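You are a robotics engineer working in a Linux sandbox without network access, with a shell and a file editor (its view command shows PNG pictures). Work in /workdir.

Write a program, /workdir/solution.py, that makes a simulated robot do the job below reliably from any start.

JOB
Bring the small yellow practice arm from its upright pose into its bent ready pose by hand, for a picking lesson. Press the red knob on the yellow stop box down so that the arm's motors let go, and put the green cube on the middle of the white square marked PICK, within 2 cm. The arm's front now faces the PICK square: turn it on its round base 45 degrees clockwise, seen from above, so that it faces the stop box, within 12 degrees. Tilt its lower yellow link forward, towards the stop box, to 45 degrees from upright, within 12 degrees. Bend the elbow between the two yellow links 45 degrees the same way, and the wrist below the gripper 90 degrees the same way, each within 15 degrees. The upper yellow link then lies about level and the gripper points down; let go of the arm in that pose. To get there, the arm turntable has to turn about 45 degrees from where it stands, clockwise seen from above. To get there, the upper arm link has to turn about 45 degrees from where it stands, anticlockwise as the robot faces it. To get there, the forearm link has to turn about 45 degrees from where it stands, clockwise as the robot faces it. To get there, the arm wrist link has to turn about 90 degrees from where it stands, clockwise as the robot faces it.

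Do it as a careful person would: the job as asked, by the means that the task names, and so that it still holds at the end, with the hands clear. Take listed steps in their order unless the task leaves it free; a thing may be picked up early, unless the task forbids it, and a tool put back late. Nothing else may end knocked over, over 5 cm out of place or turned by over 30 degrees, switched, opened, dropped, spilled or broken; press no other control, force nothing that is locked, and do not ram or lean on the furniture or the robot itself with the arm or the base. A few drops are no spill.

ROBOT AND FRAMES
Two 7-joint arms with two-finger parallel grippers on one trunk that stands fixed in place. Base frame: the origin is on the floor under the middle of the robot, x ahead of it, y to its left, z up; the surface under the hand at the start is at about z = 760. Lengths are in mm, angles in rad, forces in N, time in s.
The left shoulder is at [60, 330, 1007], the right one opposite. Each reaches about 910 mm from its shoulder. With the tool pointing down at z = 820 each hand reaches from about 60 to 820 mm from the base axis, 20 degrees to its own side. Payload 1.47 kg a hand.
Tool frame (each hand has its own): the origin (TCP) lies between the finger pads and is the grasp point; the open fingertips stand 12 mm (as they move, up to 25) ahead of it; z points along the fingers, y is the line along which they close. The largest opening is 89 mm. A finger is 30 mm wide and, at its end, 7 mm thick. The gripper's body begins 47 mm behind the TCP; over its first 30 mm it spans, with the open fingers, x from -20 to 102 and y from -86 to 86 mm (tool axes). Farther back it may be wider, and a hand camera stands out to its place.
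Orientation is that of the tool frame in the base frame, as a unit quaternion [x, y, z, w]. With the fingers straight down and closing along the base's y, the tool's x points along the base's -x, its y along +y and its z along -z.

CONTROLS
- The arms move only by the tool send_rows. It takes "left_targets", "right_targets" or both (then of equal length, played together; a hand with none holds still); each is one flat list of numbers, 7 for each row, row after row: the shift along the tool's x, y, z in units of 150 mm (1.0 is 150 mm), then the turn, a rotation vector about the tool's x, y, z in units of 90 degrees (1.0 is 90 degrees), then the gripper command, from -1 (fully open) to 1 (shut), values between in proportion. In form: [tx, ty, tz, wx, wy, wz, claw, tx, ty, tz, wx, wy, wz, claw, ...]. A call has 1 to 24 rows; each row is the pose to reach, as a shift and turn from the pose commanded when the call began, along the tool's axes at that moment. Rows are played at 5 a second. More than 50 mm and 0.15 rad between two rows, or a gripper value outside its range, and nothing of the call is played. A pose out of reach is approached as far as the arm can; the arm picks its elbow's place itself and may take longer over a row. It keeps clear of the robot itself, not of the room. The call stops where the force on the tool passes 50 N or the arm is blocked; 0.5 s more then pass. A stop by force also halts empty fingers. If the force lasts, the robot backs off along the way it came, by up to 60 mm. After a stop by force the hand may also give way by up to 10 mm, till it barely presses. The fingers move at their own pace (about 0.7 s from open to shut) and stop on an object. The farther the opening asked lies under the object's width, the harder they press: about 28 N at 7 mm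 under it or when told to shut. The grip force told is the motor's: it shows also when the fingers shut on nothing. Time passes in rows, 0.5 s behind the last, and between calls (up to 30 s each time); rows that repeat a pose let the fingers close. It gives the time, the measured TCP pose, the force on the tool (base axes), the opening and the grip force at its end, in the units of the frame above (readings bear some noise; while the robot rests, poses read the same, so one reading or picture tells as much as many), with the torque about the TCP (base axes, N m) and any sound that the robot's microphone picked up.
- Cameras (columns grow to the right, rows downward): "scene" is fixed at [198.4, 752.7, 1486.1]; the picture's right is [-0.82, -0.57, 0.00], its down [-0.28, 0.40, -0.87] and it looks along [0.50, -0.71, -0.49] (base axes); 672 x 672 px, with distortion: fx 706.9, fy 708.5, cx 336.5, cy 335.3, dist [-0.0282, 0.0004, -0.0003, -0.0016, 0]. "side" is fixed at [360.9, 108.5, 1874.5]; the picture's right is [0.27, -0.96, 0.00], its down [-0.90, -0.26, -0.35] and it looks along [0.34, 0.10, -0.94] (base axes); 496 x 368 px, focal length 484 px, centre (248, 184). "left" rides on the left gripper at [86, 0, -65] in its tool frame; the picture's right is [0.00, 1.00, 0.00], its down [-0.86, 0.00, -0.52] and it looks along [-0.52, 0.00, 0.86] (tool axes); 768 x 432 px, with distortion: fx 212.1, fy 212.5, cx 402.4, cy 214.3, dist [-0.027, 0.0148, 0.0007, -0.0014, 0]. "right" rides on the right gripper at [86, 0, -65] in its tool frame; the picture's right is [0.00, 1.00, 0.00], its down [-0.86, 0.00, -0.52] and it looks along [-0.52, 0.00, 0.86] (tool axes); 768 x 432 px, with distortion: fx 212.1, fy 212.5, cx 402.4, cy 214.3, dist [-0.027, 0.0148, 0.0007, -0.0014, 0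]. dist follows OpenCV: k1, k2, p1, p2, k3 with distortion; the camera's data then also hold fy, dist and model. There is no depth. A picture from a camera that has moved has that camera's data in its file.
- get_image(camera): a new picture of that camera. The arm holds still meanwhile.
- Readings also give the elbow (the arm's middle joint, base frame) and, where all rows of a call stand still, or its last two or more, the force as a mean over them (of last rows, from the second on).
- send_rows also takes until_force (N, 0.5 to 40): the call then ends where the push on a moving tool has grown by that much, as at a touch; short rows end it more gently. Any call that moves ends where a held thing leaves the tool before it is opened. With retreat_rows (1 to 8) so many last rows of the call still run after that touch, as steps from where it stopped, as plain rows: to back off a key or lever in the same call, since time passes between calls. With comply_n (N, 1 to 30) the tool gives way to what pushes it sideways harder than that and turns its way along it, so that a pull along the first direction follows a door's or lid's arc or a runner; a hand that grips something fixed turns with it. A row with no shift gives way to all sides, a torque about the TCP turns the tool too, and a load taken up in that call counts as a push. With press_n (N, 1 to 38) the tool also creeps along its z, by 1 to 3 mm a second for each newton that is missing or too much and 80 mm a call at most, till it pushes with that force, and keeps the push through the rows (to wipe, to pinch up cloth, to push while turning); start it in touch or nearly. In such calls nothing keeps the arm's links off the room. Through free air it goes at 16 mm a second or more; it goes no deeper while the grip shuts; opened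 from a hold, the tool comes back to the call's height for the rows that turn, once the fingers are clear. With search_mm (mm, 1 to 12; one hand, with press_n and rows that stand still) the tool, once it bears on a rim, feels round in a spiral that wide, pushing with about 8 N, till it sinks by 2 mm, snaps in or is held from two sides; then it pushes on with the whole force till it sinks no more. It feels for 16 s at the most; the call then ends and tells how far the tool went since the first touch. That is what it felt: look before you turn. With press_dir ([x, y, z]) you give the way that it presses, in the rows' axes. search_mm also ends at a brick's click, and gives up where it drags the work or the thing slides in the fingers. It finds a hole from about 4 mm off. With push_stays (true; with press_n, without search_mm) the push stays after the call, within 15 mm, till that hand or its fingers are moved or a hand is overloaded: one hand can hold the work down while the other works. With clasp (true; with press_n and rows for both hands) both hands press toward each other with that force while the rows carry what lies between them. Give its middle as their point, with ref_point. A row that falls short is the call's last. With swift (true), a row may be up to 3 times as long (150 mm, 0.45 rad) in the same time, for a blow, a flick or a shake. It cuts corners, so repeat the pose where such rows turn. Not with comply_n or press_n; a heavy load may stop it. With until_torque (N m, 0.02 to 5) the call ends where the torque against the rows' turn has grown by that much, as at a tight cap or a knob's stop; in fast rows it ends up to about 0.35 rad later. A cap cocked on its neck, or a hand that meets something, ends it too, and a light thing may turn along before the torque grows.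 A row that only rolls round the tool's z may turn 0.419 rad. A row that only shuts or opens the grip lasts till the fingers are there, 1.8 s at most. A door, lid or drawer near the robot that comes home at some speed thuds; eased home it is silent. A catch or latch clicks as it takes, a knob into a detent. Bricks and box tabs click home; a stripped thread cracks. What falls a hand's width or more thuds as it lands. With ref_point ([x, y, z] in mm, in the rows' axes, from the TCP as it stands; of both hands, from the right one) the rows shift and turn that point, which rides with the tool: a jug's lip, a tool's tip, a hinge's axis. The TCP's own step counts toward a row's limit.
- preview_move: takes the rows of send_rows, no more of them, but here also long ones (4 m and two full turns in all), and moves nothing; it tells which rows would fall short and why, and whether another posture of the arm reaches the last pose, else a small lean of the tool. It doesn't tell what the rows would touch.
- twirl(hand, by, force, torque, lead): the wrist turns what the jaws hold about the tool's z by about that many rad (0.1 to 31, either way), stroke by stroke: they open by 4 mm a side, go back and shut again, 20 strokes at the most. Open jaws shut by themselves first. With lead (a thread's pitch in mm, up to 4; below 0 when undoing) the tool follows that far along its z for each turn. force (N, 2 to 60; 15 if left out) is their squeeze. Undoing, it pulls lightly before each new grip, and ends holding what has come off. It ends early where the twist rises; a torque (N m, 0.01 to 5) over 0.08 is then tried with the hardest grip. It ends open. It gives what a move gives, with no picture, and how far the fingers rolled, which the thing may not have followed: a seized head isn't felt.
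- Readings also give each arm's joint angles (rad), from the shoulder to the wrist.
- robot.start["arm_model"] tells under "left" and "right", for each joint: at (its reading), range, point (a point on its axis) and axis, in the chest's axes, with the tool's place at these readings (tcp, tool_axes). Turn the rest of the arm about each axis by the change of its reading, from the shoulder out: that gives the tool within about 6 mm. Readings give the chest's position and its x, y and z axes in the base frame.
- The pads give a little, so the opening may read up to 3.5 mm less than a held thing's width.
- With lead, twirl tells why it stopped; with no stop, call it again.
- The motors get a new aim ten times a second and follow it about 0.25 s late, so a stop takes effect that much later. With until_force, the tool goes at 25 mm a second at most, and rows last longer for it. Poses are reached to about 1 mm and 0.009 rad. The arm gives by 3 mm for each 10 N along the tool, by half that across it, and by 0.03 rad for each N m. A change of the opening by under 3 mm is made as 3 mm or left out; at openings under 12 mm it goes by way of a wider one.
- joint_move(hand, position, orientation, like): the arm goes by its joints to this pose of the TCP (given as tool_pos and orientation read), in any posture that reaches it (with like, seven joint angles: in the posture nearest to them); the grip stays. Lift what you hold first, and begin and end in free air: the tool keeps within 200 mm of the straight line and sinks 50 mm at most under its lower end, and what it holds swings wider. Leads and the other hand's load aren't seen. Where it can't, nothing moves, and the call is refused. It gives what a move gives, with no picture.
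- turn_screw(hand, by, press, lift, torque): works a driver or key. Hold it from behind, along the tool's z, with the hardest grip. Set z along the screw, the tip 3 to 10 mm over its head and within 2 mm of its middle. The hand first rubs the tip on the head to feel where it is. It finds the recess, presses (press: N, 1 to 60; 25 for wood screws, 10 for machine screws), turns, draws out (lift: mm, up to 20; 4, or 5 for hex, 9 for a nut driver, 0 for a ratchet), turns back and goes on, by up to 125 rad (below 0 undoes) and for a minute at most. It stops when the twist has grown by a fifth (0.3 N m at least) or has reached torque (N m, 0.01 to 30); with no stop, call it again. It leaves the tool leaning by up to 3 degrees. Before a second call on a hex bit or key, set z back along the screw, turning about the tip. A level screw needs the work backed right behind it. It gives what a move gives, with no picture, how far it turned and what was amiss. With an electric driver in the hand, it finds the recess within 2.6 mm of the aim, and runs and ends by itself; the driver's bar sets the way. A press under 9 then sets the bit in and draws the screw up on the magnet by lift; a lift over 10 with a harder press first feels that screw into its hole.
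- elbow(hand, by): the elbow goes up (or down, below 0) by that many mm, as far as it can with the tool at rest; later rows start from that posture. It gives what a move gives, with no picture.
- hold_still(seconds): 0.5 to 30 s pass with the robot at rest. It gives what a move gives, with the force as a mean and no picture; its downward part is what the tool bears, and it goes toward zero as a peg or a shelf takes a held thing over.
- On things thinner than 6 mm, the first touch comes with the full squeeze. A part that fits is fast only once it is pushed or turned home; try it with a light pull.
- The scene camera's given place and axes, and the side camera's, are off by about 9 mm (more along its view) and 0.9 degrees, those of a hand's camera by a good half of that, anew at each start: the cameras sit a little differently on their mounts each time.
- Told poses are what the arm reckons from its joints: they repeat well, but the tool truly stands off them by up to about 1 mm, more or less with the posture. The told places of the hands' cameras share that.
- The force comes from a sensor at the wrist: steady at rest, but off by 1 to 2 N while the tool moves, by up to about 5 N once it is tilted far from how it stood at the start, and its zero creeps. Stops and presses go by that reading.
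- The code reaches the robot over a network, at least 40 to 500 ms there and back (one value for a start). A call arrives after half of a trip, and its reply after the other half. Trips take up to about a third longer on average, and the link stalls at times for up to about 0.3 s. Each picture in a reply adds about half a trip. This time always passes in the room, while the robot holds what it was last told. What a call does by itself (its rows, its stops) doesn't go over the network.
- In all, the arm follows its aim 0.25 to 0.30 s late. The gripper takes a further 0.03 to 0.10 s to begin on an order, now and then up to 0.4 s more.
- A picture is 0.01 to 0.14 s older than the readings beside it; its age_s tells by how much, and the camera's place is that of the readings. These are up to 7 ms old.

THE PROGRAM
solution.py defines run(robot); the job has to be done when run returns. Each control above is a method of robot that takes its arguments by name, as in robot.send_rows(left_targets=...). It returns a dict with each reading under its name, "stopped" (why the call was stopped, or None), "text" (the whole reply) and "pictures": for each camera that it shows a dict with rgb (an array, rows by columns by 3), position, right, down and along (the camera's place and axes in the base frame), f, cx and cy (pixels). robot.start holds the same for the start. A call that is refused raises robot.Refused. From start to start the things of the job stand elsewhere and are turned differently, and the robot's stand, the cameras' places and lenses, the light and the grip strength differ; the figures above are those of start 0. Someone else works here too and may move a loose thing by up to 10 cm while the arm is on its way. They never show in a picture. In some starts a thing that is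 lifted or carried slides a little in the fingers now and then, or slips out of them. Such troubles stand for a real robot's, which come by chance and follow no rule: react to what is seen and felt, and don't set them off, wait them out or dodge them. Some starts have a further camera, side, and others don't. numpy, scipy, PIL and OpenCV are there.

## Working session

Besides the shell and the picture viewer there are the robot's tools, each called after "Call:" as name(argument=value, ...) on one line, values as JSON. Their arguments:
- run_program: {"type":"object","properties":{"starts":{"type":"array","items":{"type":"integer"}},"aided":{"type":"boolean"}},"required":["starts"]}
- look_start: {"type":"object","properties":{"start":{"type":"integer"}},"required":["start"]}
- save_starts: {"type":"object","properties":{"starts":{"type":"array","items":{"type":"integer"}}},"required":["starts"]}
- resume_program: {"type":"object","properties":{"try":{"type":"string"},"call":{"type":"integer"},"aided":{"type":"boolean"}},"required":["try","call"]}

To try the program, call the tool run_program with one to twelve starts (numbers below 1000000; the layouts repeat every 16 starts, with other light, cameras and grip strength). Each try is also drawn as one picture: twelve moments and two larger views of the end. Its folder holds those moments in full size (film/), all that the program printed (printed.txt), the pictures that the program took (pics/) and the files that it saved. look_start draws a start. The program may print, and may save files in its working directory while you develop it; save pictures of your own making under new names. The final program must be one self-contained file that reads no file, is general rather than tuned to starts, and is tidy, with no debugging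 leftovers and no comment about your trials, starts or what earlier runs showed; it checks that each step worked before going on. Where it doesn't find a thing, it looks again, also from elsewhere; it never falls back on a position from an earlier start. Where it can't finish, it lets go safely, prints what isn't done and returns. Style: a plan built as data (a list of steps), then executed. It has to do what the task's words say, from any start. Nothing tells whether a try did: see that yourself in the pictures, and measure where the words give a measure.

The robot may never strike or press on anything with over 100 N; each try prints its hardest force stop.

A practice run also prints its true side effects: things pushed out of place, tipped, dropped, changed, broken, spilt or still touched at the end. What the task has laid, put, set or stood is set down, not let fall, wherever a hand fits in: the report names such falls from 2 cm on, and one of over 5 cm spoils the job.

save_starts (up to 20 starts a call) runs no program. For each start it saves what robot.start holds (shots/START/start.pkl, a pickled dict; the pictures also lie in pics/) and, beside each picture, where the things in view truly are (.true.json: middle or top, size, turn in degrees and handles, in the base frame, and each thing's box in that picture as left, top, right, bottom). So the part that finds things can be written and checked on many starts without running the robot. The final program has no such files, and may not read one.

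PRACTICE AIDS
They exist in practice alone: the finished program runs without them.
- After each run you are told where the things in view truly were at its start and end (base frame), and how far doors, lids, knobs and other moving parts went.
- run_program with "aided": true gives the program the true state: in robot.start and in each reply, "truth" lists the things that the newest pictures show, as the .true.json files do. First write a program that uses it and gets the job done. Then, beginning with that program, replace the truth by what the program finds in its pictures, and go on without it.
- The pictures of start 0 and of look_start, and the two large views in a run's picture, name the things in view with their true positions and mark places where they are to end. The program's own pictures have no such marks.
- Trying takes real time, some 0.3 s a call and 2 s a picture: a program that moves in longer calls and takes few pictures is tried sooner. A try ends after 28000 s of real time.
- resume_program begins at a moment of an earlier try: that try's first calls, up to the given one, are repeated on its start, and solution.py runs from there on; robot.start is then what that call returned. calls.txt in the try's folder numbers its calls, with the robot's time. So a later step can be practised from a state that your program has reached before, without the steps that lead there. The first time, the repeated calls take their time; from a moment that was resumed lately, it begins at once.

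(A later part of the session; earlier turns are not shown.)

```bash
cd /workdir/dev; cat p0*.py p1*.py p2*.py p3*.py
```

```text
"""Stop the practice arm, put the green cube on PICK, and bend the arm into its ready pose.

Lengths are in mm and positions in the robot's base frame; angles are in degrees unless
they are robot joint angles (rad).
"""
from collections import namedtuple
from itertools import product

import cv2
import numpy as np
from scipy.spatial.transform import Rotation

TABLE = 760.0
UP = np.array([0.0, 0.0, 1.0])


class Failure(Exception):
    """A step cannot be carried on as planned."""


# ---------------------------------------------------------------- geometry

def unit(v):
    v = np.asarray(v, float)
    return v / np.linalg.norm(v)


def turn(axis, radians):
    x, y, z = unit(axis)
    k = np.array([[0, -z, y], [z, 0, -x], [-y, x, 0]])
    return np.eye(3) + np.sin(radians) * k + (1 - np.cos(radians)) * k @ k


def angle_about(axis, a, b):
    """The turn about the unit axis, in rad, that takes a towards b."""
    return np.arctan2(axis @ np.cross(a, b), a @ b - (a @ axis) * (b @ axis))


def direction(heading, elevation=0.0):
    h, e = np.radians([heading, elevation])
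    return np.array([np.cos(h) * np.cos(e), np.sin(h) * np.cos(e), np.sin(e)])


def bearing(origin, target):
    return np.degrees(np.arctan2(target[1] - origin[1], target[0] - origin[0]))


def wrap(degrees, period=360.0):
    return (degrees + period / 2) % period - period / 2


def at_height(xy, z):
    return np.array([xy[0], xy[1], z], float)


def apart(a, b):
    """Distance seen from above."""
    return float(np.hypot(a[0] - b[0], a[1] - b[1]))


def box(xs, ys, zs):
    return np.array(list(product(xs, ys, zs)), float)


def tool_axes(fingers, camera_side):
    z = unit(fingers)
    x = unit(camera_side - z * (camera_side @ z))
    return np.column_stack([x, np.cross(z, x), z])


class Pose(namedtuple("Pose", "p axes")):
    def back(self, distance):
        return Pose(self.p - distance * self.axes[:, 2], self.axes)

    def raised(self, distance):
        return Pose(self.p + distance * UP, self.axes)

    def turn_to(self, other):
        return Rotation.from_matrix(self.axes.T @ other.axes).as_rotvec()

    def gap(self, other):
        """How far apart two poses are, a radian counting as 100 mm."""
        return np.hypot(np.linalg.norm(other.p - self.p), 100 * np.linalg.norm(self.turn_to(other)))


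def from_above(point, heading, lean):
    """Fingers down, leaning out along the heading, with the camera on the far side."""
    return Pose(point, tool_axes(direction(heading, lean - 90), direction(heading)))


def climb(score, start, steps, halvings):
    """Pattern search for the best score; a step of 0 leaves that value fixed."""
    x, steps = np.array(start, float), np.array(steps, float)
    moves = [m for m in np.diag(steps) if m.any()]
    pairs = [a + sign * b for i, a in enumerate(moves) for b in moves[:i] for sign in (1, -1)]
    best, scale = score(x), 1.0
    for _ in range(halvings + 1):
        for _ in range(25):
            before = best
            for group in (moves, pairs):
                for move, sign in product(group, (1, -1)):
                    value = score(x + sign * scale * move)
                    if value > best:
                        x, best = x + sign * scale * move, value
                if best > before:
                    break
            if best == before:
                break
        scale /= 2
    return x, best


# ---------------------------------------------------------------- pictures

BENCH_COLOUR = np.array([0.66, 0.40, 0.26], np.float32)


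def ramp(values, low, high):
    return np.clip((values - low) / (high - low), 0, 1).astype(np.float32)


def colour_gains(picture):
    """Gains that give the bench top its usual colour, whatever the light and the camera."""
    rgb = cv2.GaussianBlur(picture["rgb"].astype(np.float32) / 255, (0, 0), 1.0)
    hue, saturation, value = cv2.split(cv2.cvtColor(rgb, cv2.COLOR_RGB2HSV))
    bench = (hue > 5) & (hue < 38) & (saturation > 0.35) & (value > 0.15)
    if bench.sum() < 2000:
        return np.ones(3, np.float32)
    return BENCH_COLOUR / np.median(rgb[bench], axis=0)


class View:
    """A picture with its camera's geometry and maps (0 to 1) of the colours that matter."""

    def __init__(self, picture, gains, tool=None, opening=None):
        self.tool, self.opening = tool, opening
        self.position = np.array(picture["position"], float)
        u, _, vt = np.linalg.svd(np.array([picture[k] for k in ("right", "down", "along")], float))
        self.axes = u @ vt
        self.focal = np.array([picture["f"], picture.get("fy", picture["f"])], float)
        self.centre = np.array([picture["cx"], picture["cy"]], float)
        self.dist = np.array(picture.get("dist", np.zeros(5)), float)

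        rgb = cv2.GaussianBlur(picture["rgb"].astype(np.float32) / 255, (0, 0), 0.6) * gains
        self.shape = rgb.shape[:2]
        self.light = rgb.max(axis=2) / np.percentile(rgb.max(axis=2), 70)
        r, g, b = cv2.split(np.log(rgb + 0.04))
        lit = ramp(self.light, 0.12, 0.22)
        grey = 1 - ramp(np.maximum(r, g) - b, 0.40, 0.60)
        tint = 2 * g - r - b
        self.yellow = ramp(tint - np.median(tint), 0.10, 0.42) * ramp(r - g, -0.08, 0.02) * lit
        self.green = ramp(g - r, -0.05, 0.35) * ramp(g - b, 0.10, 0.30) * lit
        self.red = ramp(r - g, 0.65, 0.95) * (1 - ramp(g - b, 0.25, 0.40)) * lit
        self.white = grey * ramp(rgb[..., 2] / BENCH_COLOUR[2], 1.3, 1.8)
        self.dark = 1 - ramp(self.light, 0.35, 0.60)
        self.clutter = ramp(np.hypot(r - g - 0.47, g - b - 0.42), 0.22, 0.34)
        self.obstacle = self.clutter * (1 - cv2.dilate(np.maximum(self.green, self.white), np.ones((5, 5))))
        self.enlarged = {}

    def project(self, points):
        local = (np.asarray(points, float) - self.position) @ self.axes.T
        xy = np.clip(local[..., :2] / np.maximum(local[..., 2:], 1.0), -3, 3)
        x, y = xy[..., 0], xy[..., 1]
        k1, k2, p1, p2, k3 = self.dist
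        rr = x * x + y * y
        radial = 1 + rr * (k1 + rr * (k2 + rr * k3))
        bent = np.stack([x * radial + 2 * p1 * x * y + p2 * (rr + 2 * x * x),
                         y * radial + 2 * p2 * x * y + p1 * (rr + 2 * y * y)], axis=-1)
        return np.where(local[..., 2:] > 1.0, bent * self.focal + self.centre, -1000.0)

    def sample(self, image, points):
        """The image's values at points in space; 0 where they are out of the picture."""
        pixels = self.project(points).astype(np.float32)
        flat = pixels.reshape(-1, 2)
        padded = np.zeros((-(-len(flat) // 1024) * 1024, 2), np.float32)
        padded[:len(flat)] = flat
        values = cv2.remap(image, padded.reshape(-1, 1024, 2), None, cv2.INTER_LINEAR)
        return values.ravel()[:len(flat)].reshape(pixels.shape[:-1])


    def agreement(self, solids):
        """Paint convex solids (corners, colour or None) in turn; count pixels that fit less those that don't."""
        outlines = [(cv2.convexHull(np.int32((self.project(corners) + 0.5) * 16 - 4)), colour)
                    for corners, colour in solids]
        every = np.vstack([outline[:, 0] for outline, _ in outlines]) // 8
        size = 2 * np.array(self.shape[::-1])
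        (left, top), (right, bottom) = np.clip([every.min(axis=0), every.max(axis=0) + 2], 0, size)
        if left == right or top == bottom:
            return 0.0
        colours = [None] + sorted({colour for _, colour in outlines if colour})
        canvas = np.zeros((bottom - top, right - left), np.uint8)
        for outline, colour in outlines:
            cv2.fillConvexPoly(canvas, outline - np.int32([8 * left, 8 * top]), colours.index(colour), shift=3)
        total = 0.0
        for label, colour in enumerate(colours[1:], 1):
            if colour not in self.enlarged:
                self.enlarged[colour] = cv2.resize(2 * getattr(self, colour) - 1, None, fx=2, fy=2)
            total += self.enlarged[colour][top:bottom, left:right][canvas == label].sum()
        return total / 4
def finger_rim(opening):
    """Points on the outline of the open fingers (tool frame), and the way out of it at each."""
    half = opening / 2
    edges = [((-12, half, 12), (12, half, 12), (0, -0.7, 0.7)),
             ((-14.5, half, 10), (-14.5, half, -22), (-0.7, -0.7, 0)),
             ((15, half + 2.5, 12.5), (15, half + 6, 12.5), (0.7, 0, 0.7)),
             ((15, half + 7, 11), (15, half + 7, 0), (0.7, 0.7, 0))]
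    points = np.vstack([np.linspace(a, b, 8) for a, b, _ in edges])
    outward = np.repeat([way for _, _, way in edges], 8, axis=0)
    mirror = np.array([1, -1, 1])
    return np.vstack([points, points * mirror]), np.vstack([outward, outward * mirror])


def mount_error(views):
    """How far a hand's camera truly sits from where the views put it (tool frame), seen on the fingers."""
    logs = [np.log(view.light + 0.05) for view in views]

    def contrast(shifts, reach):
        total = 0.0
        for view, log in zip(views, logs):
            points, outward = finger_rim(view.opening)
            spots = points - np.asarray(shifts)[..., None, :]
            inside, outside = (view.sample(log, view.tool.p + (spots + way * outward) @ view.tool.axes.T)
                               for way in (-reach, reach))
            total = total + np.tanh(1.2 * (outside - inside)).mean(axis=-1)
        return total

    across = np.arange(-12, 13, 2.0)
    shifts = box(across, across, np.arange(-27, 28, 3.0)) @ views[0].axes @ views[0].tool.axes
    coarse = shifts[np.argmax(contrast(shifts, 2.0))]
    return climb(lambda shift: contrast(shift, 0.7), coarse, (1, 1, 1), 3)[0]
# ---------------------------------------------------------------- finding things roughly

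CUBE = 25.0
KNOB_TOP = TABLE + 89
SHOULDER = TABLE + 115
BENCH = box(np.arange(200, 1101, 6.0), np.arange(-650, 651, 6.0), [0.0])


def ring(radius, z, count=8):
    return np.array([radius * direction(h) + z * UP for h in np.arange(count) * 360 / count])


def share(view, colour, places, offsets):
    """For each place, how much of the colour lies on the offsets around it."""
    return view.sample(getattr(view, colour), places[:, None] + offsets).mean(axis=1)


def patch_votes(views, places, colour, inside, outside, allowed):
    """Per place, how many views show the colour inside and at most the allowed share outside."""
    return sum(share(view, colour, places, inside)
               * (1 - ramp(share(view, colour, places, outside), allowed / 5, allowed)) for view in views)


def cube_votes(views, places):
    height = TABLE + CUBE / 2
    return patch_votes(views, places, "green", ring(5, height, 4), ring(38, height), 0.3)


def sticker_votes(views, places):
    inside = np.vstack([ring(8, TABLE, 4), ring(22, TABLE)])
    return patch_votes(views, places, "white", inside, ring(55, TABLE, 12), 0.5)


def knob_votes(views, places):
    casing = np.vstack([ring(30, TABLE + 20), ring(30, TABLE + 45)])
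    return sum(share(view, "red", places, ring(10, KNOB_TOP - 4, 6))
               * ramp(share(view, "yellow", places, casing), 0.1, 0.6) for view in views)


def arm_votes(views, places):
    """A foot that stands free on the bench, with a yellow column on it."""
    column = sum(np.mean([ramp(share(view, "yellow", places, ring(24, SHOULDER + z, 10)), 0, 0.15)
                          for z in range(-20, 281, 50)], axis=0) ** 3 for view in views)
    foot = patch_votes(views, places, "clutter", ring(50, TABLE + 5), ring(100, TABLE, 12), 1.0)
    return np.minimum(column, 1) * foot
```

```bash
cd /workdir/dev; cat p4*.py p5*.py p6*.py
```

```text
# ---------------------------------------------------------------- shapes, fitted to close pictures

X, Y, FACING, TILT, ELBOW, WRIST = range(6)
LINK_LENGTHS = (150.0, 130.0, 40.0)


def square(x, y, yaw, side, heights):
    return box((-side / 2, side / 2), (-side / 2, side / 2), heights) @ turn(UP, np.radians(yaw)).T + (x, y, 0)


def cube_shape(cube, view):
    return [(square(*cube, CUBE, (TABLE, TABLE + CUBE)), "green")]


def sticker_shape(sticker, view):
    return [(square(*sticker, 60.0, (TABLE,)), "white")]


def knob_shape(knob, view):
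    cap = np.vstack([ring(radius, KNOB_TOP - depth, 16) for radius, depth in ((18, 12), (19, 5), (12, 1))])
    return [(cap + at_height(knob, 0), "red")]


def skeleton(arm):
    """The practice arm's pivots and link directions from the shoulder out, and its hinges' axis."""
    links = [direction(arm[FACING], 90 - bend) for bend in np.cumsum(arm[TILT:])]
    pivots = at_height(arm, SHOULDER) + np.cumsum([0 * UP] + [n * link for n, link in zip(LINK_LENGTHS, links)], axis=0)
    return pivots, links, direction(arm[FACING] - 90)


def arm_shape(arm, view):
    """The practice arm as slabs across its hinges' axis, the farthest from the camera first."""
    (shoulder, elbow, wrist, bar), links, hinge = skeleton(arm)
    plane = np.array([direction(arm[FACING]), UP])
    disc = ring(1, 0, 16)[:, :2] @ plane
    block = bar + box((-8, 8), (-10, 10), (0,))[:, :2] @ np.array([links[2], np.cross(hinge, links[2])])
    slabs = [(shoulder + 21.5 * disc, -26, 26, "dark"), (elbow + 16 * disc, -18, 18, "dark"),
             (wrist + 13 * disc, -13, 13, None), (block, -32.5, 32.5, "dark")]
    plates = [(shoulder + np.array([(31, -50), (-31, -50), (17, 18), (-17, 18)]) @ plane, 35, shoulder + 13 * disc),
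              (np.vstack([shoulder + 21.5 * disc, elbow + 17.5 * disc]), 28.5, elbow + 17 * disc),
              (np.vstack([elbow + 16.5 * disc, wrist + 15 * disc]), 23, wrist + 14 * disc)]
    for (plate, outer, pulley), side in product(plates, (1, -1)):
        shaded_face = side * (outer - 4.6)
        slabs += [(plate, side * (outer - 4.5), side * outer, "yellow"), (plate, shaded_face, shaded_face, None),
                  (pulley, side * outer, side * (outer + 3), None)]
    eye = (view.position - shoulder) @ hinge
    slabs.sort(key=lambda slab: -abs(eye - np.clip(eye, *sorted(slab[1:3]))))
    return [(np.vstack([outline + near * hinge, outline + far * hinge]), colour)
            for outline, near, far, colour in slabs]


def fit(views, shape, guesses, steps):
    """The values near the best of the guesses with which the shape agrees best with the views."""
    def score(values):
        return sum(view.agreement(shape(values, view)) for view in views)
    return climb(score, max(guesses, key=score), steps, 3)
# ---------------------------------------------------------------- the robot's arms

class Kinematics:
    """One robot arm: a ball shoulder, an elbow, and a wrist whose last axis stands off the other two."""

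    def __init__(self, start, side):
        model = start["arm_model"][side]
        chest, origin = np.array(start["chest axes"]).T, np.array(start["chest position"])
        self.limits = np.array(model["range"])
        self.points = np.array(model["point"]) @ chest.T + origin
        self.axes = np.array([unit(chest @ axis) for axis in model["axis"]])
        self.tool = Pose(chest @ model["tcp"] + origin,
                         Rotation.from_matrix(chest @ np.array(model["tool_axes"]).T).as_matrix())
        for i in reversed(range(7)):
            back, pivot = turn(self.axes[i], -model["at"][i]), self.points[i].copy()
            self.points[i:] = (self.points[i:] - pivot) @ back.T + pivot
            self.axes[i:] = self.axes[i:] @ back.T
            self.tool = Pose(back @ (self.tool.p - pivot) + pivot, back @ self.tool.axes)

    def postures(self, pose, last):
        """The joint angles that reach the pose with the last joint at the given angle."""
        axes, points = self.axes, self.points
        upper, fore = points[3] - points[0], points[4] - points[3]
        flange = pose.axes @ self.tool.axes.T
        wrist = flange @ turn(axes[6], -last)
        span = pose.p + flange @ (points[6] - self.tool.p) + wrist @ (points[5] - points[6]) - points[0]
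        bend = (span @ span - upper @ upper - fore @ fore) / (2 * np.linalg.norm(upper) * np.linalg.norm(fore))
        if abs(bend) > 1:
            return
        q4 = angle_about(axes[3], fore, upper) + np.arccos(bend)
        elbow = turn(axes[3], q4)
        line, unturned = unit(span), unit(upper + elbow @ fore)
        aimed = turn(np.cross(unturned, line), np.arccos(np.clip(unturned @ line, -1, 1)))
        fifth, sixth = aimed @ elbow @ axes[4], wrist @ axes[5]
        fixed = (fifth @ line) * (sixth @ line)
        cosine, sine = fifth @ sixth - fixed, np.cross(line, fifth) @ sixth
        if np.hypot(cosine, sine) < abs(fixed):
            return
        for swivel, lift in product((1, -1), repeat=2):
            shoulder = turn(line, np.arctan2(sine, cosine) + swivel * np.arccos(-fixed / np.hypot(cosine, sine))) @ aimed
            q2 = lift * np.arccos(np.clip(axes[2] @ shoulder @ axes[2], -1, 1))
            q1 = angle_about(axes[0], turn(axes[1], q2) @ axes[2], shoulder @ axes[2])
            q3 = angle_about(axes[2], axes[3], (turn(axes[0], q1) @ turn(axes[1], q2)).T @ shoulder @ axes[3])
            rest = (shoulder @ elbow).T @ wrist
            q5 = angle_about(axes[4], axes[5], rest @ axes[5])
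            q6 = angle_about(axes[5], axes[4], turn(axes[4], -q5) @ rest @ axes[4])
            yield np.array([q1, q2, q3, q4, q5, q6, last])

    def nearest(self, pose, like):
        """The posture for the pose that is nearest to the given one; None if there is none near it."""
        found = [q for last in like[6] + np.arange(-1.5, 1.51, 0.06) for q in self.postures(pose, last)
                 if np.all((q > self.limits[:, 0] + 0.1) & (q < self.limits[:, 1] - 0.1) & (abs(q - like) < 1.6))]
        return min(found, key=lambda q: np.linalg.norm(q - like), default=None)
OPEN, SHUT = 89.0, 0.0
REST_HEADINGS = {"left": 18, "right": -40}


class Hand:
    """One hand: its readings, the pose last commanded (aim), its camera and its ways of moving."""

    def __init__(self, robot, side):
        self.robot, self.side = robot, side
        self.outward = 1 if side == "left" else -1
        self.kinematics = Kinematics(robot.start, side)
        self.shoulder = self.kinematics.points[0]
        self.read(robot.start)
        self.aim, self.claw = self.pose, -1.0
        heading = REST_HEADINGS[side]
        self.rest_pose = from_above(self.shoulder + 500 * direction(heading) + 110 * UP, heading, 20)
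        self.pointing_down = False
        self.gains = colour_gains(robot.start["pictures"][side])
        self.finger_views, self.mount = [], np.zeros(3)
        camera = View(robot.start["pictures"][side], self.gains)
        self.in_camera = Pose(camera.axes @ (self.pose.p - camera.position), camera.axes @ self.pose.axes)
        self.first_view = self.view(robot.start)

    def read(self, reply):
        self.pose = Pose(np.array(reply[f"{self.side}_tool_pos"], float),
                         Rotation.from_quat(reply[f"{self.side}_orientation"]).as_matrix())
        self.opening = reply[f"{self.side}_grip_width"]

    def view(self, reply):
        """The reply's picture. The first few that show the open fingers also place the camera."""
        view = View(reply["pictures"][self.side], self.gains)
        view.tool = Pose(view.position + self.in_camera.p @ view.axes, view.axes.T @ self.in_camera.axes)
        view.opening = self.opening
        view.position += view.tool.axes @ self.mount
        if self.opening > OPEN - 2 and len(self.finger_views) < 3:
            self.finger_views.append(view)
            error = mount_error(self.finger_views)
            self.mount += error
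            for earlier in self.finger_views:
                earlier.position += earlier.tool.axes @ error
        return view

    def look(self):
        return self.view(self.robot.get_image(camera=self.side))

    def play(self, poses, step=40.0, **options):
        """Go through the poses, at most a step a row. Returns whether something stopped the hand."""
        rows = []
        for start, end in zip([self.aim] + poses, poses):
            swing = start.turn_to(end)
            count = int(max(np.linalg.norm(end.p - start.p) / step, np.linalg.norm(swing) / 0.13)) + 1
            rows += [Pose(start.p + part * (end.p - start.p), start.axes @ Rotation.from_rotvec(part * swing).as_matrix())
                     for part in np.arange(1, count + 1) / count]
        for first in range(0, len(rows), 24):
            batch = rows[first:first + 24]
            targets = [float(number) for row in batch for number in
                       (*(row.p - self.aim.p) @ self.aim.axes / 150, *self.aim.turn_to(row) / (np.pi / 2), self.claw)]
            reply = self.robot.send_rows(**{f"{self.side}_targets": targets}, **options)
            self.read(reply)
            self.aim = self.pose if reply["stopped"] or "out of reach" in reply["text"] else batch[-1]
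            if reply["stopped"]:
                return True
        return False

    def move(self, *poses, step=40.0):
        """A move through free air, which has to arrive."""
        for _ in range(3):
            if self.play(list(poses), step):
                raise Failure(f"the {self.side} hand was stopped on its way")
            if self.pose.gap(poses[-1]) < 2.5:
                return
            self.aim, poses = self.pose, poses[-1:]
        if self.pose.gap(poses[-1]) > 8:
            raise Failure(f"the {self.side} hand cannot reach far enough")

    def feel(self, pose, force, step=5.0):
        """Go slowly towards the pose. Returns whether the hand touched something on the way."""
        return self.play([pose], step, until_force=force)

    def set_opening(self, opening):
        self.claw = 1 - 2 * opening / OPEN
        self.play([self.aim])

    def relax(self):
        """Take the load off a held thing by aiming at where the hand is."""
        self.play([self.pose])

    def posture(self, pose, like=None):
        """Joint angles for the pose near the given ones, else with the elbow up and the fingers down."""
        if like is None:
            reach = bearing(self.shoulder, pose.p)
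            twist = wrap(reach - bearing((0, 0), pose.axes[:, 0]))
            first, last = -self.outward * np.radians([reach, twist])
            like = (first, 0.4, 0, 1.7, 0, 0.7, last)
        return self.kinematics.nearest(pose, np.array(like))

    def swing(self, pose, like=None):
        """Change to another posture by the joints, from free air to free air."""
        angles = self.posture(pose, like)
        if angles is None:
            raise Failure(f"the {self.side} arm has no posture for the place")
        self.read(self.robot.joint_move(hand=self.side, position=pose.p.tolist(), like=angles.tolist(),
                                        orientation=Rotation.from_matrix(pose.axes).as_quat().tolist()))
        if self.pose.gap(pose) > 8:
            raise Failure(f"the {self.side} arm did not get into its posture")
        self.aim, self.pointing_down = pose, like is None

    def rest(self):
        if not self.pointing_down:
            self.swing(self.rest_pose)
        elif self.aim.gap(self.rest_pose) > 10:
            self.move(self.aim.raised(max(0, TABLE + 200 - self.aim.p[2])), self.rest_pose)

    def hover(self, pose):
        if not self.pointing_down:
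            self.rest()
        self.move(pose)

    def above(self, place, height, lean):
        """A pose over the place that leans away from this hand's shoulder."""
        return from_above(at_height(place, height), bearing(self.shoulder, place), lean)
```

```bash
cd /workdir/dev; cat p7*.py
```

```text
# ---------------------------------------------------------------- the steps

class Job:
    """The hands, and what is known so far of the things on the bench."""

    def __init__(self, robot):
        self.robot = robot
        self.left, self.right = self.hands = Hand(robot, "left"), Hand(robot, "right")
        self.fixed_cameras = [name for name in robot.start["pictures"] if name not in ("left", "right")]
        self.overview = ([hand.first_view for hand in self.hands]
                         + [self.fixed_view(robot.start, name) for name in self.fixed_cameras])
        self.knob = self.cube = self.pick = self.arm = None
        self.arm_views = []
        self.busy = None

    @staticmethod
    def fixed_view(reply, name):
        return View(reply["pictures"][name], colour_gains(reply["pictures"][name]))

    def other(self, hand):
        return self.right if hand is self.left else self.left

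    def take(self, hand):
        """The hand, with the other one out of its way."""
        self.other(hand).rest()
        self.busy = hand
        return hand


LOOKOUTS = [((420, -80, 110), -10, 40), ((340, -40, 170), -25, 10), ((380, 60, 150), -35, 45)]


def search(job, name, votes, places=BENCH):
    """Find a thing anywhere on the bench, looking again from elsewhere while it isn't clearly seen."""
    for lookout in [None] + LOOKOUTS:
        if lookout:
            (ahead, aside, up), heading, lean = lookout
            for hand in job.hands:
                hand.rest()
            job.overview = [job.fixed_view(job.robot.get_image(camera=camera), camera) for camera in job.fixed_cameras]
            for hand in job.hands:
                hand.hover(from_above(hand.shoulder + (ahead, hand.outward * aside, up), hand.outward * heading, lean))
                job.overview.append(hand.look())
        tally = votes(job.overview, places) + np.zeros(len(places))
        if tally.max() > 1.5:
            return places[np.argmax(tally)]
    raise Failure(f"{name} is nowhere to be seen")


def spot(view, votes, near, reach):
    """Where a close view shows a thing that should be near a place; None if it doesn't."""
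    around = np.arange(-reach, reach + 1, 4.0)
    places = at_height(near, 0) + box(around, around, [0])
    tally = votes([view], places)
    return places[np.argmax(tally), :2] if tally.max() > 0.5 else None


def survey(job):
    job.knob = search(job, "the stop knob", knob_votes)
    foot = search(job, "the practice arm", arm_votes)
    bearings = np.degrees(np.arctan2(*(BENCH - foot)[:, 1::-1].T))
    in_front = (abs(wrap(bearings - bearing(foot, job.knob) - 45)) < 18) & (np.linalg.norm(BENCH - foot, axis=1) > 120)
    job.pick = search(job, "the PICK square", sticker_votes, BENCH[in_front])
    job.cube = search(job, "the green cube", cube_votes)
    job.arm = np.array([*foot[:2], bearing(foot, job.pick), 0, 0, 0])


FINGERTIP = 25.0


def touch_knob(hand, top):
    """Come down lightly on the knob. Returns whether it was there."""
    return hand.feel(top.raised(8), 4) or hand.feel(top.raised(-12), 3, step=1.5)


def push_knob(hand, top):
    """Push a little deeper each time till the knob snaps in. Returns whether it then stays down."""
    if not touch_knob(hand, top):
        return False
    touch = hand.pose
    sunk = max(touch.p[2], top.p[2]) - 4
    for depth in range(4, 18):
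        if hand.pose.p[2] < sunk or hand.play([touch.raised(-depth)], step=0.6):
            break
    hand.move(top.raised(8), step=10)
    return touch_knob(hand, top) and hand.pose.p[2] < sunk


def press_knob(job):
    height = KNOB_TOP + FINGERTIP
    for _ in range(4):
        hand = job.take(job.left)
        hand.hover(hand.above(job.knob, height + 90, 0))
        view = hand.look()
        near = spot(view, knob_votes, job.knob, 120)
        if near is None:
            job.overview = []
            job.knob = search(job, "the stop knob", knob_votes)
            continue
        job.knob = fit([view], knob_shape, [near], (2, 2))[0]
        top = hand.above(job.knob, height, 0)
        hand.set_opening(SHUT)
        hand.move(top.raised(30))
        stayed_down = push_knob(hand, top)
        hand.move(top.raised(90))
        hand.set_opening(OPEN)
        if stayed_down:
            return
    raise Failure("the knob does not stay down")


LEAN = 20
CUBE_OPENING = 46.0
CARRY_HEIGHT = 38.0
PAD_HEIGHT = TABLE + 15
PAD = 19.0


def cube_grasp(place, heading):
    """The fingers round a cube at the place, their tips just clear of the bench."""
    return from_above(at_height(place, PAD_HEIGHT), heading, LEAN).back(PAD)


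def see_cube(job, view, reach):
    near = spot(view, cube_votes, job.cube, reach)
    if near is not None:
        job.cube = fit([view], cube_shape, [(*near, yaw) for yaw in range(0, 90, 15)], (2, 2, 6))[0]
    return near is not None


def clear_of_arm(job, pose):
    """Whether the open hand and its camera keep off the practice arm."""
    pivots, links, _ = skeleton(job.arm)
    line = [at_height(job.arm, TABLE), *pivots, pivots[-1] + 50 * links[-1]]
    arm = np.vstack([np.linspace(a, b, 8) for a, b in zip(line, line[1:])])
    body = np.vstack([box((0,), (-70, 70), (-50, -100)), box((0, 100), (0,), (-65,)), box((0,), (0,), (0, -150, -220))])
    return np.linalg.norm((pose.p + body @ pose.axes.T)[:, None] - arm, axis=2).min() > 70


def choose_heading(job, hand, view, tried):
    """The way to take the cube that the hand reaches, with the most room for its fingers."""
    def cost(heading):
        room = box((-12, 0, 12), (-33, -27, -21, 21, 27, 33), (TABLE + 8, TABLE + 22)) @ turn(UP, np.radians(heading)).T
        crowding = share(view, "obstacle", at_height(job.cube, 0)[None], room)[0]
        repeats = sum(apart(place, job.cube) < 5 and abs(wrap(heading - other, 180)) < 20 for place, other in tried)
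        return 8 * crowding + repeats + abs(heading - outward) / 180

    outward = bearing(hand.shoulder, job.cube)
    nearest = outward + wrap(job.cube[2] - outward, 90)
    for heading in sorted(nearest + np.array([0, -90, 90]), key=cost):
        grasp = cube_grasp(job.cube, heading)
        if abs(heading - outward) < 100 and all(clear_of_arm(job, pose) and hand.posture(pose) is not None
                                                for pose in (grasp, grasp.raised(80))):
            return heading
    return None


def holds_cube(hand):
    return CUBE - 5 < hand.opening < CUBE + 11


def set_down(hand):
    """Lower the cube, if it is in the hand, till it stands; let go."""
    if holds_cube(hand):
        hand.feel(hand.aim.raised(PAD_HEIGHT - 3 - hand.aim.back(-PAD).p[2]), 3, step=3)
    hand.set_opening(CUBE_OPENING + 8)


def carry_cube(job, hand, heading):
    """One try at taking the cube to PICK. It is carried low, in case it slips."""
    grasp = cube_grasp(job.cube, heading)
    target = cube_grasp(job.pick, bearing(hand.shoulder, job.pick))
    hand.set_opening(CUBE_OPENING)
    hand.move(grasp.raised(45))
    if not hand.feel(grasp, 4):
        hand.set_opening(SHUT)
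        try:
            if holds_cube(hand) and not hand.play([grasp.raised(CARRY_HEIGHT)], step=10):
                hand.play([target.raised(CARRY_HEIGHT)], step=18)
        finally:
            set_down(hand)
    job.cube = hand.pose.back(-PAD).p
    hand.move(hand.aim.raised(80))
    hand.set_opening(OPEN)


def put_cube(job):
    """Take the cube to PICK till a look from above shows it on the middle."""
    hand, tried = None, []
    for _ in range(12):
        hand = job.take(hand or min(job.hands, key=lambda each: abs(apart(each.shoulder, job.cube) - 570)))
        hand.hover(hand.above(job.cube, PAD_HEIGHT, LEAN).back(150))
        view = hand.look()
        if not see_cube(job, view, 160):
            hand, job.overview = None, []
            job.cube = search(job, "the green cube", cube_votes)
            continue
        if apart(job.cube, job.pick) < 9:
            return
        heading = choose_heading(job, hand, view, tried)
        if heading is None:
            hand = job.other(hand)
            continue
        expected = job.cube
        hand.move(cube_grasp(job.cube, heading).raised(80))
        if see_cube(job, hand.look(), 120) and apart(job.cube, expected) < 8:
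            tried.append((job.cube, heading))
            carry_cube(job, hand, heading + wrap(job.cube[2] - heading, 90))
    raise Failure("the cube would not go on the PICK square")


def measure_pick(job):
    hand = job.take(job.left)
    for distance in (150, 230):
        hand.hover(hand.above(job.pick, PAD_HEIGHT, LEAN).back(distance))
        view = hand.look()
        near = spot(view, sticker_votes, job.pick, 48)
        if near is not None:
            job.pick = fit([view], sticker_shape, [(*near, yaw) for yaw in range(0, 90, 15)], (2, 2, 6))[0]
            return
    raise Failure("the PICK square does not show from close by")
```

```bash
cd /workdir/dev; cat p8*.py p9*.py dbg.py build.sh
```

```text
def pinch(arm, radius, depth, pitch, camera_side):
    """From the front, with a finger on each side plate of the lower link."""
    pivots, links, hinge = skeleton(arm)
    pads = pivots[0] + radius * links[0] + depth * np.cross(links[0], hinge)
    return Pose(pads, tool_axes(direction(arm[FACING] + 180, -pitch), camera_side)).back(13)


def straddle(arm, link, radius, short):
    """From the side, with a finger before and behind the link and the camera towards its pivot."""
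    pivots, links, hinge = skeleton(arm)
    return Pose(pivots[link] + radius * links[link], tool_axes(hinge, -links[link])).back(short)


# A place to stop at, measured from the grip's pose, and the practice arm's values to see from there.
Station = namedtuple("Station", "back aside up seen swivel", defaults=[(), 0])
ANGLES = (FACING, TILT, ELBOW, WRIST)

# pose: the hand on the link, for a state of the practice arm; width: the link between the fingers.
# posture: the robot's joints at the first station of the way in, or None to keep the posture.
# limits: the error allowed in each joint that the grip sets; slack: the share of a move lost in the pads.
Grip = namedtuple("Grip", "pose opening width posture way_in way_out limits slack")

TURNING = Grip(pose=lambda arm: pinch(arm, 115, 7, 16, UP), opening=OPEN, width=59,
               posture=(1.6, 0.7, -1.2, 2.2, 0.4, -0.45, 0.4),
               way_in=[Station(220, -70, 30, (X, Y)), Station(110, 0, 0, (X, Y))],
               way_out=[Station(120, 0, 0, (FACING,)), Station(170, 110, 40)],
               limits={FACING: 8}, slack=0.04)
TILTING = Grip(pose=lambda arm: pinch(arm, 130, 5, 8 - arm[TILT] / 4, -UP), opening=OPEN, width=59,
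               posture=(0.8, 0.6, -0.8, 1.8, 2.4, 0.9, 1.0),
               way_in=[Station(170, 110, 40), Station(110, 0, 0)],
               way_out=[Station(85, 0, 0), Station(85, 170, 0, (FACING, TILT)),
                        Station(40, 230, 20, (FACING, TILT), swivel=45), Station(100, 260, 170, swivel=20)],
               limits={FACING: 6, TILT: 5}, slack=0.06)
BENDING = Grip(pose=lambda arm: straddle(arm, 1, 85, 8), opening=70, width=33.5,
               posture=(1.2, 0.8, -0.6, 1.3, -1.1, 1.4, -0.2),
               way_in=[Station(0, 180, 80, ANGLES), Station(0, 120, 0, ANGLES)],
               way_out=[Station(0, 130, 0, ANGLES)],
               limits={FACING: 8, TILT: 8, ELBOW: 7}, slack=0.0)
FOLDING = Grip(pose=lambda arm: straddle(arm, 2, 42, 20), opening=70, width=24,
               posture=None,
               way_in=[Station(0, 120, 0, ANGLES)],
               way_out=[Station(0, 140, 0, ANGLES)],
               limits={WRIST: 8}, slack=0.0)

READY = np.array([0, 0, -45, 45, 45, 90])
JOINT_NAMES = {FACING: "turntable", TILT: "lower link", ELBOW: "elbow", WRIST: "wrist"}


def misses(job):
    """What each of the practice arm's values lacks to the ready pose."""
    lack = wrap(READY - job.arm)
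    lack[[X, Y, FACING]] = 0, 0, wrap(bearing(job.arm, job.pick) + READY[FACING] - job.arm[FACING])
    return lack


def pose_at(grip, arm, station):
    pose = grip.pose(arm)
    level = direction(bearing((0, 0), pose.axes[:, 2]))
    place = pose.p - station.back * level - station.aside * skeleton(arm)[2] + station.up * UP
    return Pose(place, turn(UP, np.radians(station.swivel)) @ pose.axes)


def see_arm(job, hand, seen, guesses=()):
    """Look, and fit the practice arm to all looks since it was last touched."""
    if not seen:
        return
    if X in seen:
        reach = np.arange(-48, 49, 8)
        guesses = [job.arm + (dx, dy, 0, 0, 0, 0) for dx, dy in product(reach, reach)]
    job.arm_views.append(hand.look())
    steps = [size * (value in seen) for value, size in enumerate((3, 3, 4, 3, 4, 8))]
    job.arm, agreement = fit(job.arm_views, arm_shape, [job.arm, *guesses], steps)
    if X in seen:
        job.arm[FACING] = bearing(job.arm, job.pick)
    if agreement < 500:
        raise Failure("the practice arm does not show where it should be")


def come_to(job, hand, grip):
    for station in grip.way_in:
        pose = pose_at(grip, job.arm, station)
        if station is grip.way_in[0] and grip.posture:
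            hand.swing(pose, grip.posture)
        else:
            hand.move(pose)
        see_arm(job, hand, station.seen)


def lead(hand, grip, start, change):
    """Lead the held link along its arc, going on by as much as the hand lags behind."""
    arc = [grip.pose(start + percent / 100 * (1 + grip.slack) * change) for percent in range(131)]
    told = 0
    for _ in range(3):
        done = int(np.argmin([hand.pose.gap(pose) for pose in arc]))
        end = min(told + 100 - done, 130)
        if end < told + 2 or hand.play(arc[end:told:-5][::-1], until_force=35) or abs(hand.opening - grip.width) > 6:
            return
        told = end


def move_link(job, hand, grip, change):
    """Take hold, lead the link, let go, and measure where it has stayed."""
    start = job.arm
    hand.set_opening(grip.opening)
    hand.move(grip.pose(start).back(65))
    if not hand.feel(grip.pose(start), 6):
        job.arm_views = []
        hand.set_opening(SHUT)
        try:
            if abs(hand.opening - grip.width) < 5:
                lead(hand, grip, start, change)
        finally:
            hand.relax()
            hand.set_opening(grip.opening)
    outcomes = [start + part * change for part in np.linspace(0, 1.2, 25)]
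    job.arm = left_at = min(outcomes, key=lambda arm: hand.pose.gap(grip.pose(arm)))
    hand.move(hand.aim.back(70), step=20)
    for station in grip.way_out:
        hand.move(pose_at(grip, left_at, station))
        see_arm(job, hand, station.seen, outcomes)


def set_joints(job, grip):
    """Move the grip's joints till the pictures show them within its limits."""
    hand = job.take(job.left)
    come_to(job, hand, grip)
    for attempt in range(4):
        lack = misses(job)
        excess = abs(lack) / [grip.limits.get(value, np.inf) for value in range(6)]
        if excess.max() < 1:
            return
        if attempt == 3:
            raise Failure("the link does not stay where it is led")
        if attempt:
            hand.move(*[pose_at(grip, job.arm, station) for station in grip.way_out[::-1]])
        move_link(job, hand, grip, lack * (excess > 0.4))


def check_result(job):
    """Back away, and see the cube and the whole arm from there."""
    hand = job.left
    place = pose_at(FOLDING, job.arm, Station(0, 230, 70)).p
    hand.move(Pose(place, tool_axes(direction(job.arm[FACING] - 90, -15), UP)))
    hand.set_opening(OPEN)
    see_arm(job, hand, ANGLES)
    off = [JOINT_NAMES[value] for value, limit in ((FACING, 12), (TILT, 12), (ELBOW, 15), (WRIST, 15))
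           if abs(misses(job)[value]) > limit - 2]
    if off:
        raise Failure("out of pose: " + ", ".join(off))
    if not see_cube(job, job.arm_views[-1], 60) or apart(job.cube, job.pick) > 15:
        hand.move(Pose(pose_at(FOLDING, job.arm, Station(0, 300, 220)).p, hand.aim.axes))
        put_cube(job)
        for hand in job.hands:
            hand.rest()
# ---------------------------------------------------------------- the plan

Step = namedtuple("Step", "task action arguments")

PLAN = [
    Step("find the things on the bench", survey, ()),
    Step("press the stop knob", press_knob, ()),
    Step("measure the PICK square", measure_pick, ()),
    Step("put the green cube on PICK", put_cube, ()),
    Step("turn the practice arm to face the stop box", set_joints, (TURNING,)),
    Step("tilt the lower link", set_joints, (TILTING,)),
    Step("bend the elbow", set_joints, (BENDING,)),
    Step("bend the wrist", set_joints, (FOLDING,)),
    Step("check the cube and the pose with the hands clear", check_result, ()),
]


def withdraw(job):
    """Draw the working hand back; the steps have set down and let go of what it held."""
    if job.busy:
        job.busy.relax()
        job.busy.feel(job.busy.aim.back(70), 10)


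def run(robot):
    job = Job(robot)
    for number, step in enumerate(PLAN):
        try:
            step.action(job, *step.arguments)
        except (Failure, robot.Refused) as trouble:
            print(f"Stopped: {trouble}.")
            print("Not done: " + "; ".join(later.task for later in PLAN[number:]) + ".")
            withdraw(job)
            return
        print(f"Done: {step.task}.")


# ======== development wrapper
import pickle, time, traceback
np.set_printoptions(precision=1, suppress=True, linewidth=200)
_run, _fit = run, fit
LOG, MOVES, TXT = [], [], []
_print = print
def say(*a): TXT.append(' '.join(str(x) for x in a))
def print(*a):
    say(*a)
    if not str(a[0]).startswith('Done'): _print(*a)
def S(v, n): return ','.join(f'{x:.{n}f}' for x in v)


class Spy:
    def __init__(s, robot):
        s._r = robot; s.start = robot.start; s.Refused = robot.Refused; s.n = 0; s.truth = {}; s.w = {}
        s.note(robot.start)

    def note(s, r):
        for t in r.get('truth', []):
            if t['name'] == 'test cube' and s.truth.get('test cube') and False: continue
            s.truth[t['name']] = t

    def __getattr__(s, name):
        f = getattr(s._r, name)
        def call(**kw):
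            s.n += 1
            r = f(**kw); s.note(r)
            h = 'left' if 'left_targets' in kw or kw.get('hand') == 'left' or kw.get('camera') == 'left' else 'right'
            if name == 'get_image':
                T = {t['name']: t for t in r.get('truth', [])}
                say(f"  #{s.n} look {kw['camera']}", [t['now'] for k, t in T.items() if 'now' in t and 'jaw' not in k and 'tare' not in k and 'key' not in k],
                      [t['centre'][:2] + [t['yaw']] for t in r.get('truth', []) if t['name'] == 'test cube'][:1])
                LOG.append(dict(n=s.n, opening=s.w.get(kw['camera'], 88.9), cam=kw['camera'], reply={k: v for k, v in r.items() if k != 'text'}))
            else:
                rows = len(kw.get(h + '_targets', [])) // 7
                extra = [l for l in r['text'].split('\n') if not any(l.startswith(p) for p in ('time_s', 'left_', 'right_', 'chest', 'truth', 'left joints allow', 'right joints allow', 'stops so', 'stopped in'))]
                s.w[h] = r[h + '_grip_width']; MOVES.append(dict(n=s.n, name=name, h=h, kw=kw, r={k: v for k, v in r.items() if k not in ('pictures', 'truth')}))
                say(f"  #{s.n} {name[:5]}{rows:2d} {h[0]} t={r['time_s']} p={S(r[h + '_tool_pos'], 0)} F={S(r[h + '_wrist_force'], 0)} w={r[h + '_grip_width']} q={S(r[h + '_joint angles'], 1)} e={S(r[h + '_elbow'], 0)} {(r['stopped'] or '')[:70]} {' | '.join(extra)[:200]}")
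            return r
        return call


def fit(views, shape, guesses, steps):
    x, sc = _fit(views, shape, guesses, steps)
    say('    FIT', shape.__name__, len(views), x, round(sc))
    if LOG: LOG[-1].setdefault('fits', []).append((shape.__name__, x, sc, [v.position.copy() for v in views]))
    return x, sc


def run(robot):
    try:
        _run(Spy(robot))
    except Exception:
        print(traceback.format_exc())
    finally:
        pickle.dump(dict(start={k: v for k, v in robot.start.items()}, log=LOG, moves=MOVES), open('log.pkl', 'wb'))
        open('log.txt', 'w').write('\n'.join(TXT) + '\n')
#!/bin/bash
cd /workdir/dev
python3 - "$@" <<'P'
import glob,sys
s='\n\n\n'.join(open(f).read().strip('\n') for f in sorted(glob.glob('p[0-9]_*.py')))+'\n'
if 'dbg' in sys.argv: s+=open('dbg.py').read()
open('../solution.py','w').write(s);compile(s,'s','exec');print(len(s.split('\n')),'lines')
P
```

```bash
cd /workdir/dev; cat sim.py; echo ------; cat t1.py; echo ------; cat lg.py; echo -----; cat off.py; echo ----; ls ../runs | tail
```

```text
from off import *
K=Kinematics(start(4),'left')
def jac(q):
    R=np.eye(3);t=np.zeros(3);P=[];A=[]
    for i in range(7):
        P.append(R@K.points[i]+t);A.append(R@K.axes[i]);Ri=turn(K.axes[i],q[i]);t=t+R@(K.points[i]-Ri@K.points[i]);R=R@Ri
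    p=R@K.tool.p+t;P=np.array(P);A=np.array(A)
    return Pose(p,R@K.tool.axes),np.vstack([np.cross(A,p-P).T/1000,A.T*.3]),P
def track(q,pose,it=30):
    q=np.array(q,float)
    for _ in range(it):
        c,J,P=jac(q);e=np.r_[(pose.p-c.p)/1000,.3*c.axes@c.turn_to(pose)]
        if np.linalg.norm(e)<1e-5: break
        d=J.T@np.linalg.solve(J@J.T+1e-6*np.eye(6),e);q=np.clip(q+d*min(1,.2/abs(d).max()),K.limits[:,0],K.limits[:,1])
    return q,np.linalg.norm(e)*1000,648.9-np.linalg.norm(P[4]-P[0]),np.linalg.svd(J)[1][-1],P
def interp(a,b,step=12,ang=.045):
    sw=a.turn_to(b);n=int(max(np.linalg.norm(b.p-a.p)/step,np.linalg.norm(sw)/ang))+1
    return [Pose(a.p+t*(b.p-a.p),a.axes@Rotation.from_rotvec(t*sw).as_matrix()) for t in np.arange(1,n+1)/n]
def follow(q,poses):
    out=[];c=jac(q)[0]
    for p in poses:
        for r in interp(c,p):
            q1,e,m,s,P=track(q,r,12);out.append((s,abs(q1-q).max(),m,(np.minimum(q1-K.limits[:,0],K.limits[:,1]-q1)).min(),e));q=q1
            if e>.3: return None,np.array(out)
        c=p
    return q,np.array(out)
------
from sim import *
for pitch in (16,20):
  g=TURNING._replace(pose=lambda arm:pinch(arm,115,7,pitch,UP))
  for y0 in (-22,30,80,130):
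    A=lambda f=180:np.array([901,y0,f,0,0,0.]);print(pitch,y0)
    c=[q for l in np.arange(-1.5,1.3,.2) for q in K.postures(pose_at(g,A(),g.way_in[0]),l) if q[1]>0 and np.all(q>K.limits[:,0]+.1) and np.all(q<K.limits[:,1]-.1) and abs(q[2])<2 and abs(q[4])<1.5]
    for s in c:
        q,o1=follow(s,[pose_at(g,A(),g.way_in[1]),g.pose(A()).back(65),g.pose(A())])
        if q is None: continue
        q0=q;q,o=follow(q,[g.pose(A(f)) for f in np.linspace(180,133,20)[1:]])
        if q is None: continue
        print('   ',s.round(1),'in %.3f/%.2f arc sv %.3f step %.2f margin %.0f'%(o1[:,0].min(),o1[:,1].max(),o[:,0].min(),o[:,1].max(),o[:,2].min()),q0.round(1),q.round(1))
------
from off import *
class FakeRobot: pass
def load(run):
    """views of a run, with truth of arm"""
    d=pickle.load(open(f'/workdir/runs/{run}/log.pkl','rb'));r=FakeRobot();r.start=d['start']
    H={h:Hand(r,h) for h in('left','right')};out={}
    for e in d['log']:
        if e['cam'] not in H: continue
        h=H[e['cam']];h.opening=e.get('opening',88.9);v=h.view(e['reply']);v.rgb=e['reply']['pictures'][e['cam']]['rgb'];v.fits=e.get('fits',[]);v.n=e['n']
        v.T={t['name']:t for t in e['reply'].get('truth',[])};v.cam=e['cam'];out[e['n']]=v
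    last={t['name']:t for t in d['start'].get('truth',[])}
    for n,v in out.items():
        last.update(v.T)
        if 'arm turntable' in last:
            c=last['arm turntable']['centre'];g=lambda k:last[k]['now'] if k in last else 0
            v.arm=np.array([c[0],c[1],180+g('arm turntable'),g('upper arm link'),g('forearm link'),g('arm wrist link')])
    return out,H,d
def draw(v,solids,col,img=None,k=2):
    img=cv2.resize(v.rgb,None,fx=k,fy=k,interpolation=cv2.INTER_CUBIC) if img is None else img
    for c,colour in solids:
        if colour is None: continue
        h=cv2.convexHull(np.int32(((v.project(c)+.5)*k-.5)*16));cv2.polylines(img,[h],True,col,1,cv2.LINE_AA,4)
    return img
def crop(v,img,arm,k=2,W=500,H=760):
    P=np.vstack([c for c,_ in arm_shape(arm,v)]);uv=v.project(P);uv=uv[(uv>-500).all(1)];c=((np.clip(uv.min(0),0,[768,432])+np.clip(uv.max(0),0,[768,432]))/2*k).astype(int)
    big=cv2.copyMakeBorder(img,H,H,W,W,cv2.BORDER_CONSTANT)
    return big[c[1]+H-H//2:c[1]+H+H//2,c[0]+W-W//2:c[0]+W+W//2]
-----
import json,pickle,sys,time,glob
for f in sorted(glob.glob('/workdir/dev/p[0-9]_*.py')): exec(compile(open(f).read(),f,'exec'))
from cam import save
np.set_printoptions(precision=2,suppress=True,linewidth=170)
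def lp(path):
    path=path if path[0]=='/' else '/workdir/'+path
    d=json.load(open(path+'.json'));d['rgb']=cv2.imread(path+'.png')[:,:,::-1].copy();return d
CAMAX=np.array([[0,1,0],[-0.8572,0,-0.515],[-0.515,0,0.8572]])
def tool_of(d):
    u,_,vt=np.linalg.svd(np.array([d['right'],d['down'],d['along']],float));A=u@vt
    R=A.T@CAMAX
    return Pose(np.array(d['position'])-R@np.array([86,0,-65.]),R)
def start(n): return pickle.load(open(f'/workdir/shots/{n}/start.pkl','rb'))
def tr(n):
    T={}
    for f in glob.glob(f'/workdir/shots/{n}/pics/*.true.json'):
        for t in json.load(open(f))['things']: T[t['name']]=t
    return T
def sview(s,cam):
    d=s['pictures'][cam];g=colour_gains(d)
    if cam in('left','right'):
        return View(d,g,Pose(np.array(s[cam+'_tool_pos']),Rotation.from_quat(s[cam+'_orientation']).as_matrix()),s[cam+'_grip_width'])
    return View(d,g)
STARTS=list(range(32))+[1000,1001,1002,1003]
def mount(n,h):
    s=start(n);R=Rotation.from_quat(s[h+'_orientation']).as_matrix()
    return R.T@(np.array(s['pictures'][h]['position'])-s[h+'_tool_pos'])
def hview(p,n,h='left',w=88.9):
    d=lp(p);t=tool_of(d);t=Pose(np.array(d['position'])-t.axes@mount(n,h),t.axes)
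    v=View(d,colour_gains(start(n)['pictures'][h]),t,w);v.rgb=d['rgb']
    v.position=v.position+t.axes@mount_error([sview(start(n),h)]);return v
def ortho(v,p0,u,w,W,H,res):
    a,b=np.meshgrid(np.arange(W)*res,np.arange(H)*res)
    P=np.array(p0)+a[...,None]*np.array(u)+b[...,None]*np.array(w)
    uv=v.project(P).astype(np.float32)
    return cv2.remap(v.rgb,uv[...,0],uv[...,1],cv2.INTER_CUBIC)
def fk(K,q):
    R=np.eye(3);t=np.zeros(3);P=[]
    for i in range(7):
        P.append(R@K.points[i]+t);Ri=turn(K.axes[i],q[i]);t=t+R@(K.points[i]-Ri@K.points[i]);R=R@Ri
    return Pose(R@K.tool.p+t,R@K.tool.axes),np.array(P)
----
007_start4
008_start4
009_start4
010_start0
010_start4
011_start4
012_start4
013_start0
013_start1
013_start5
```

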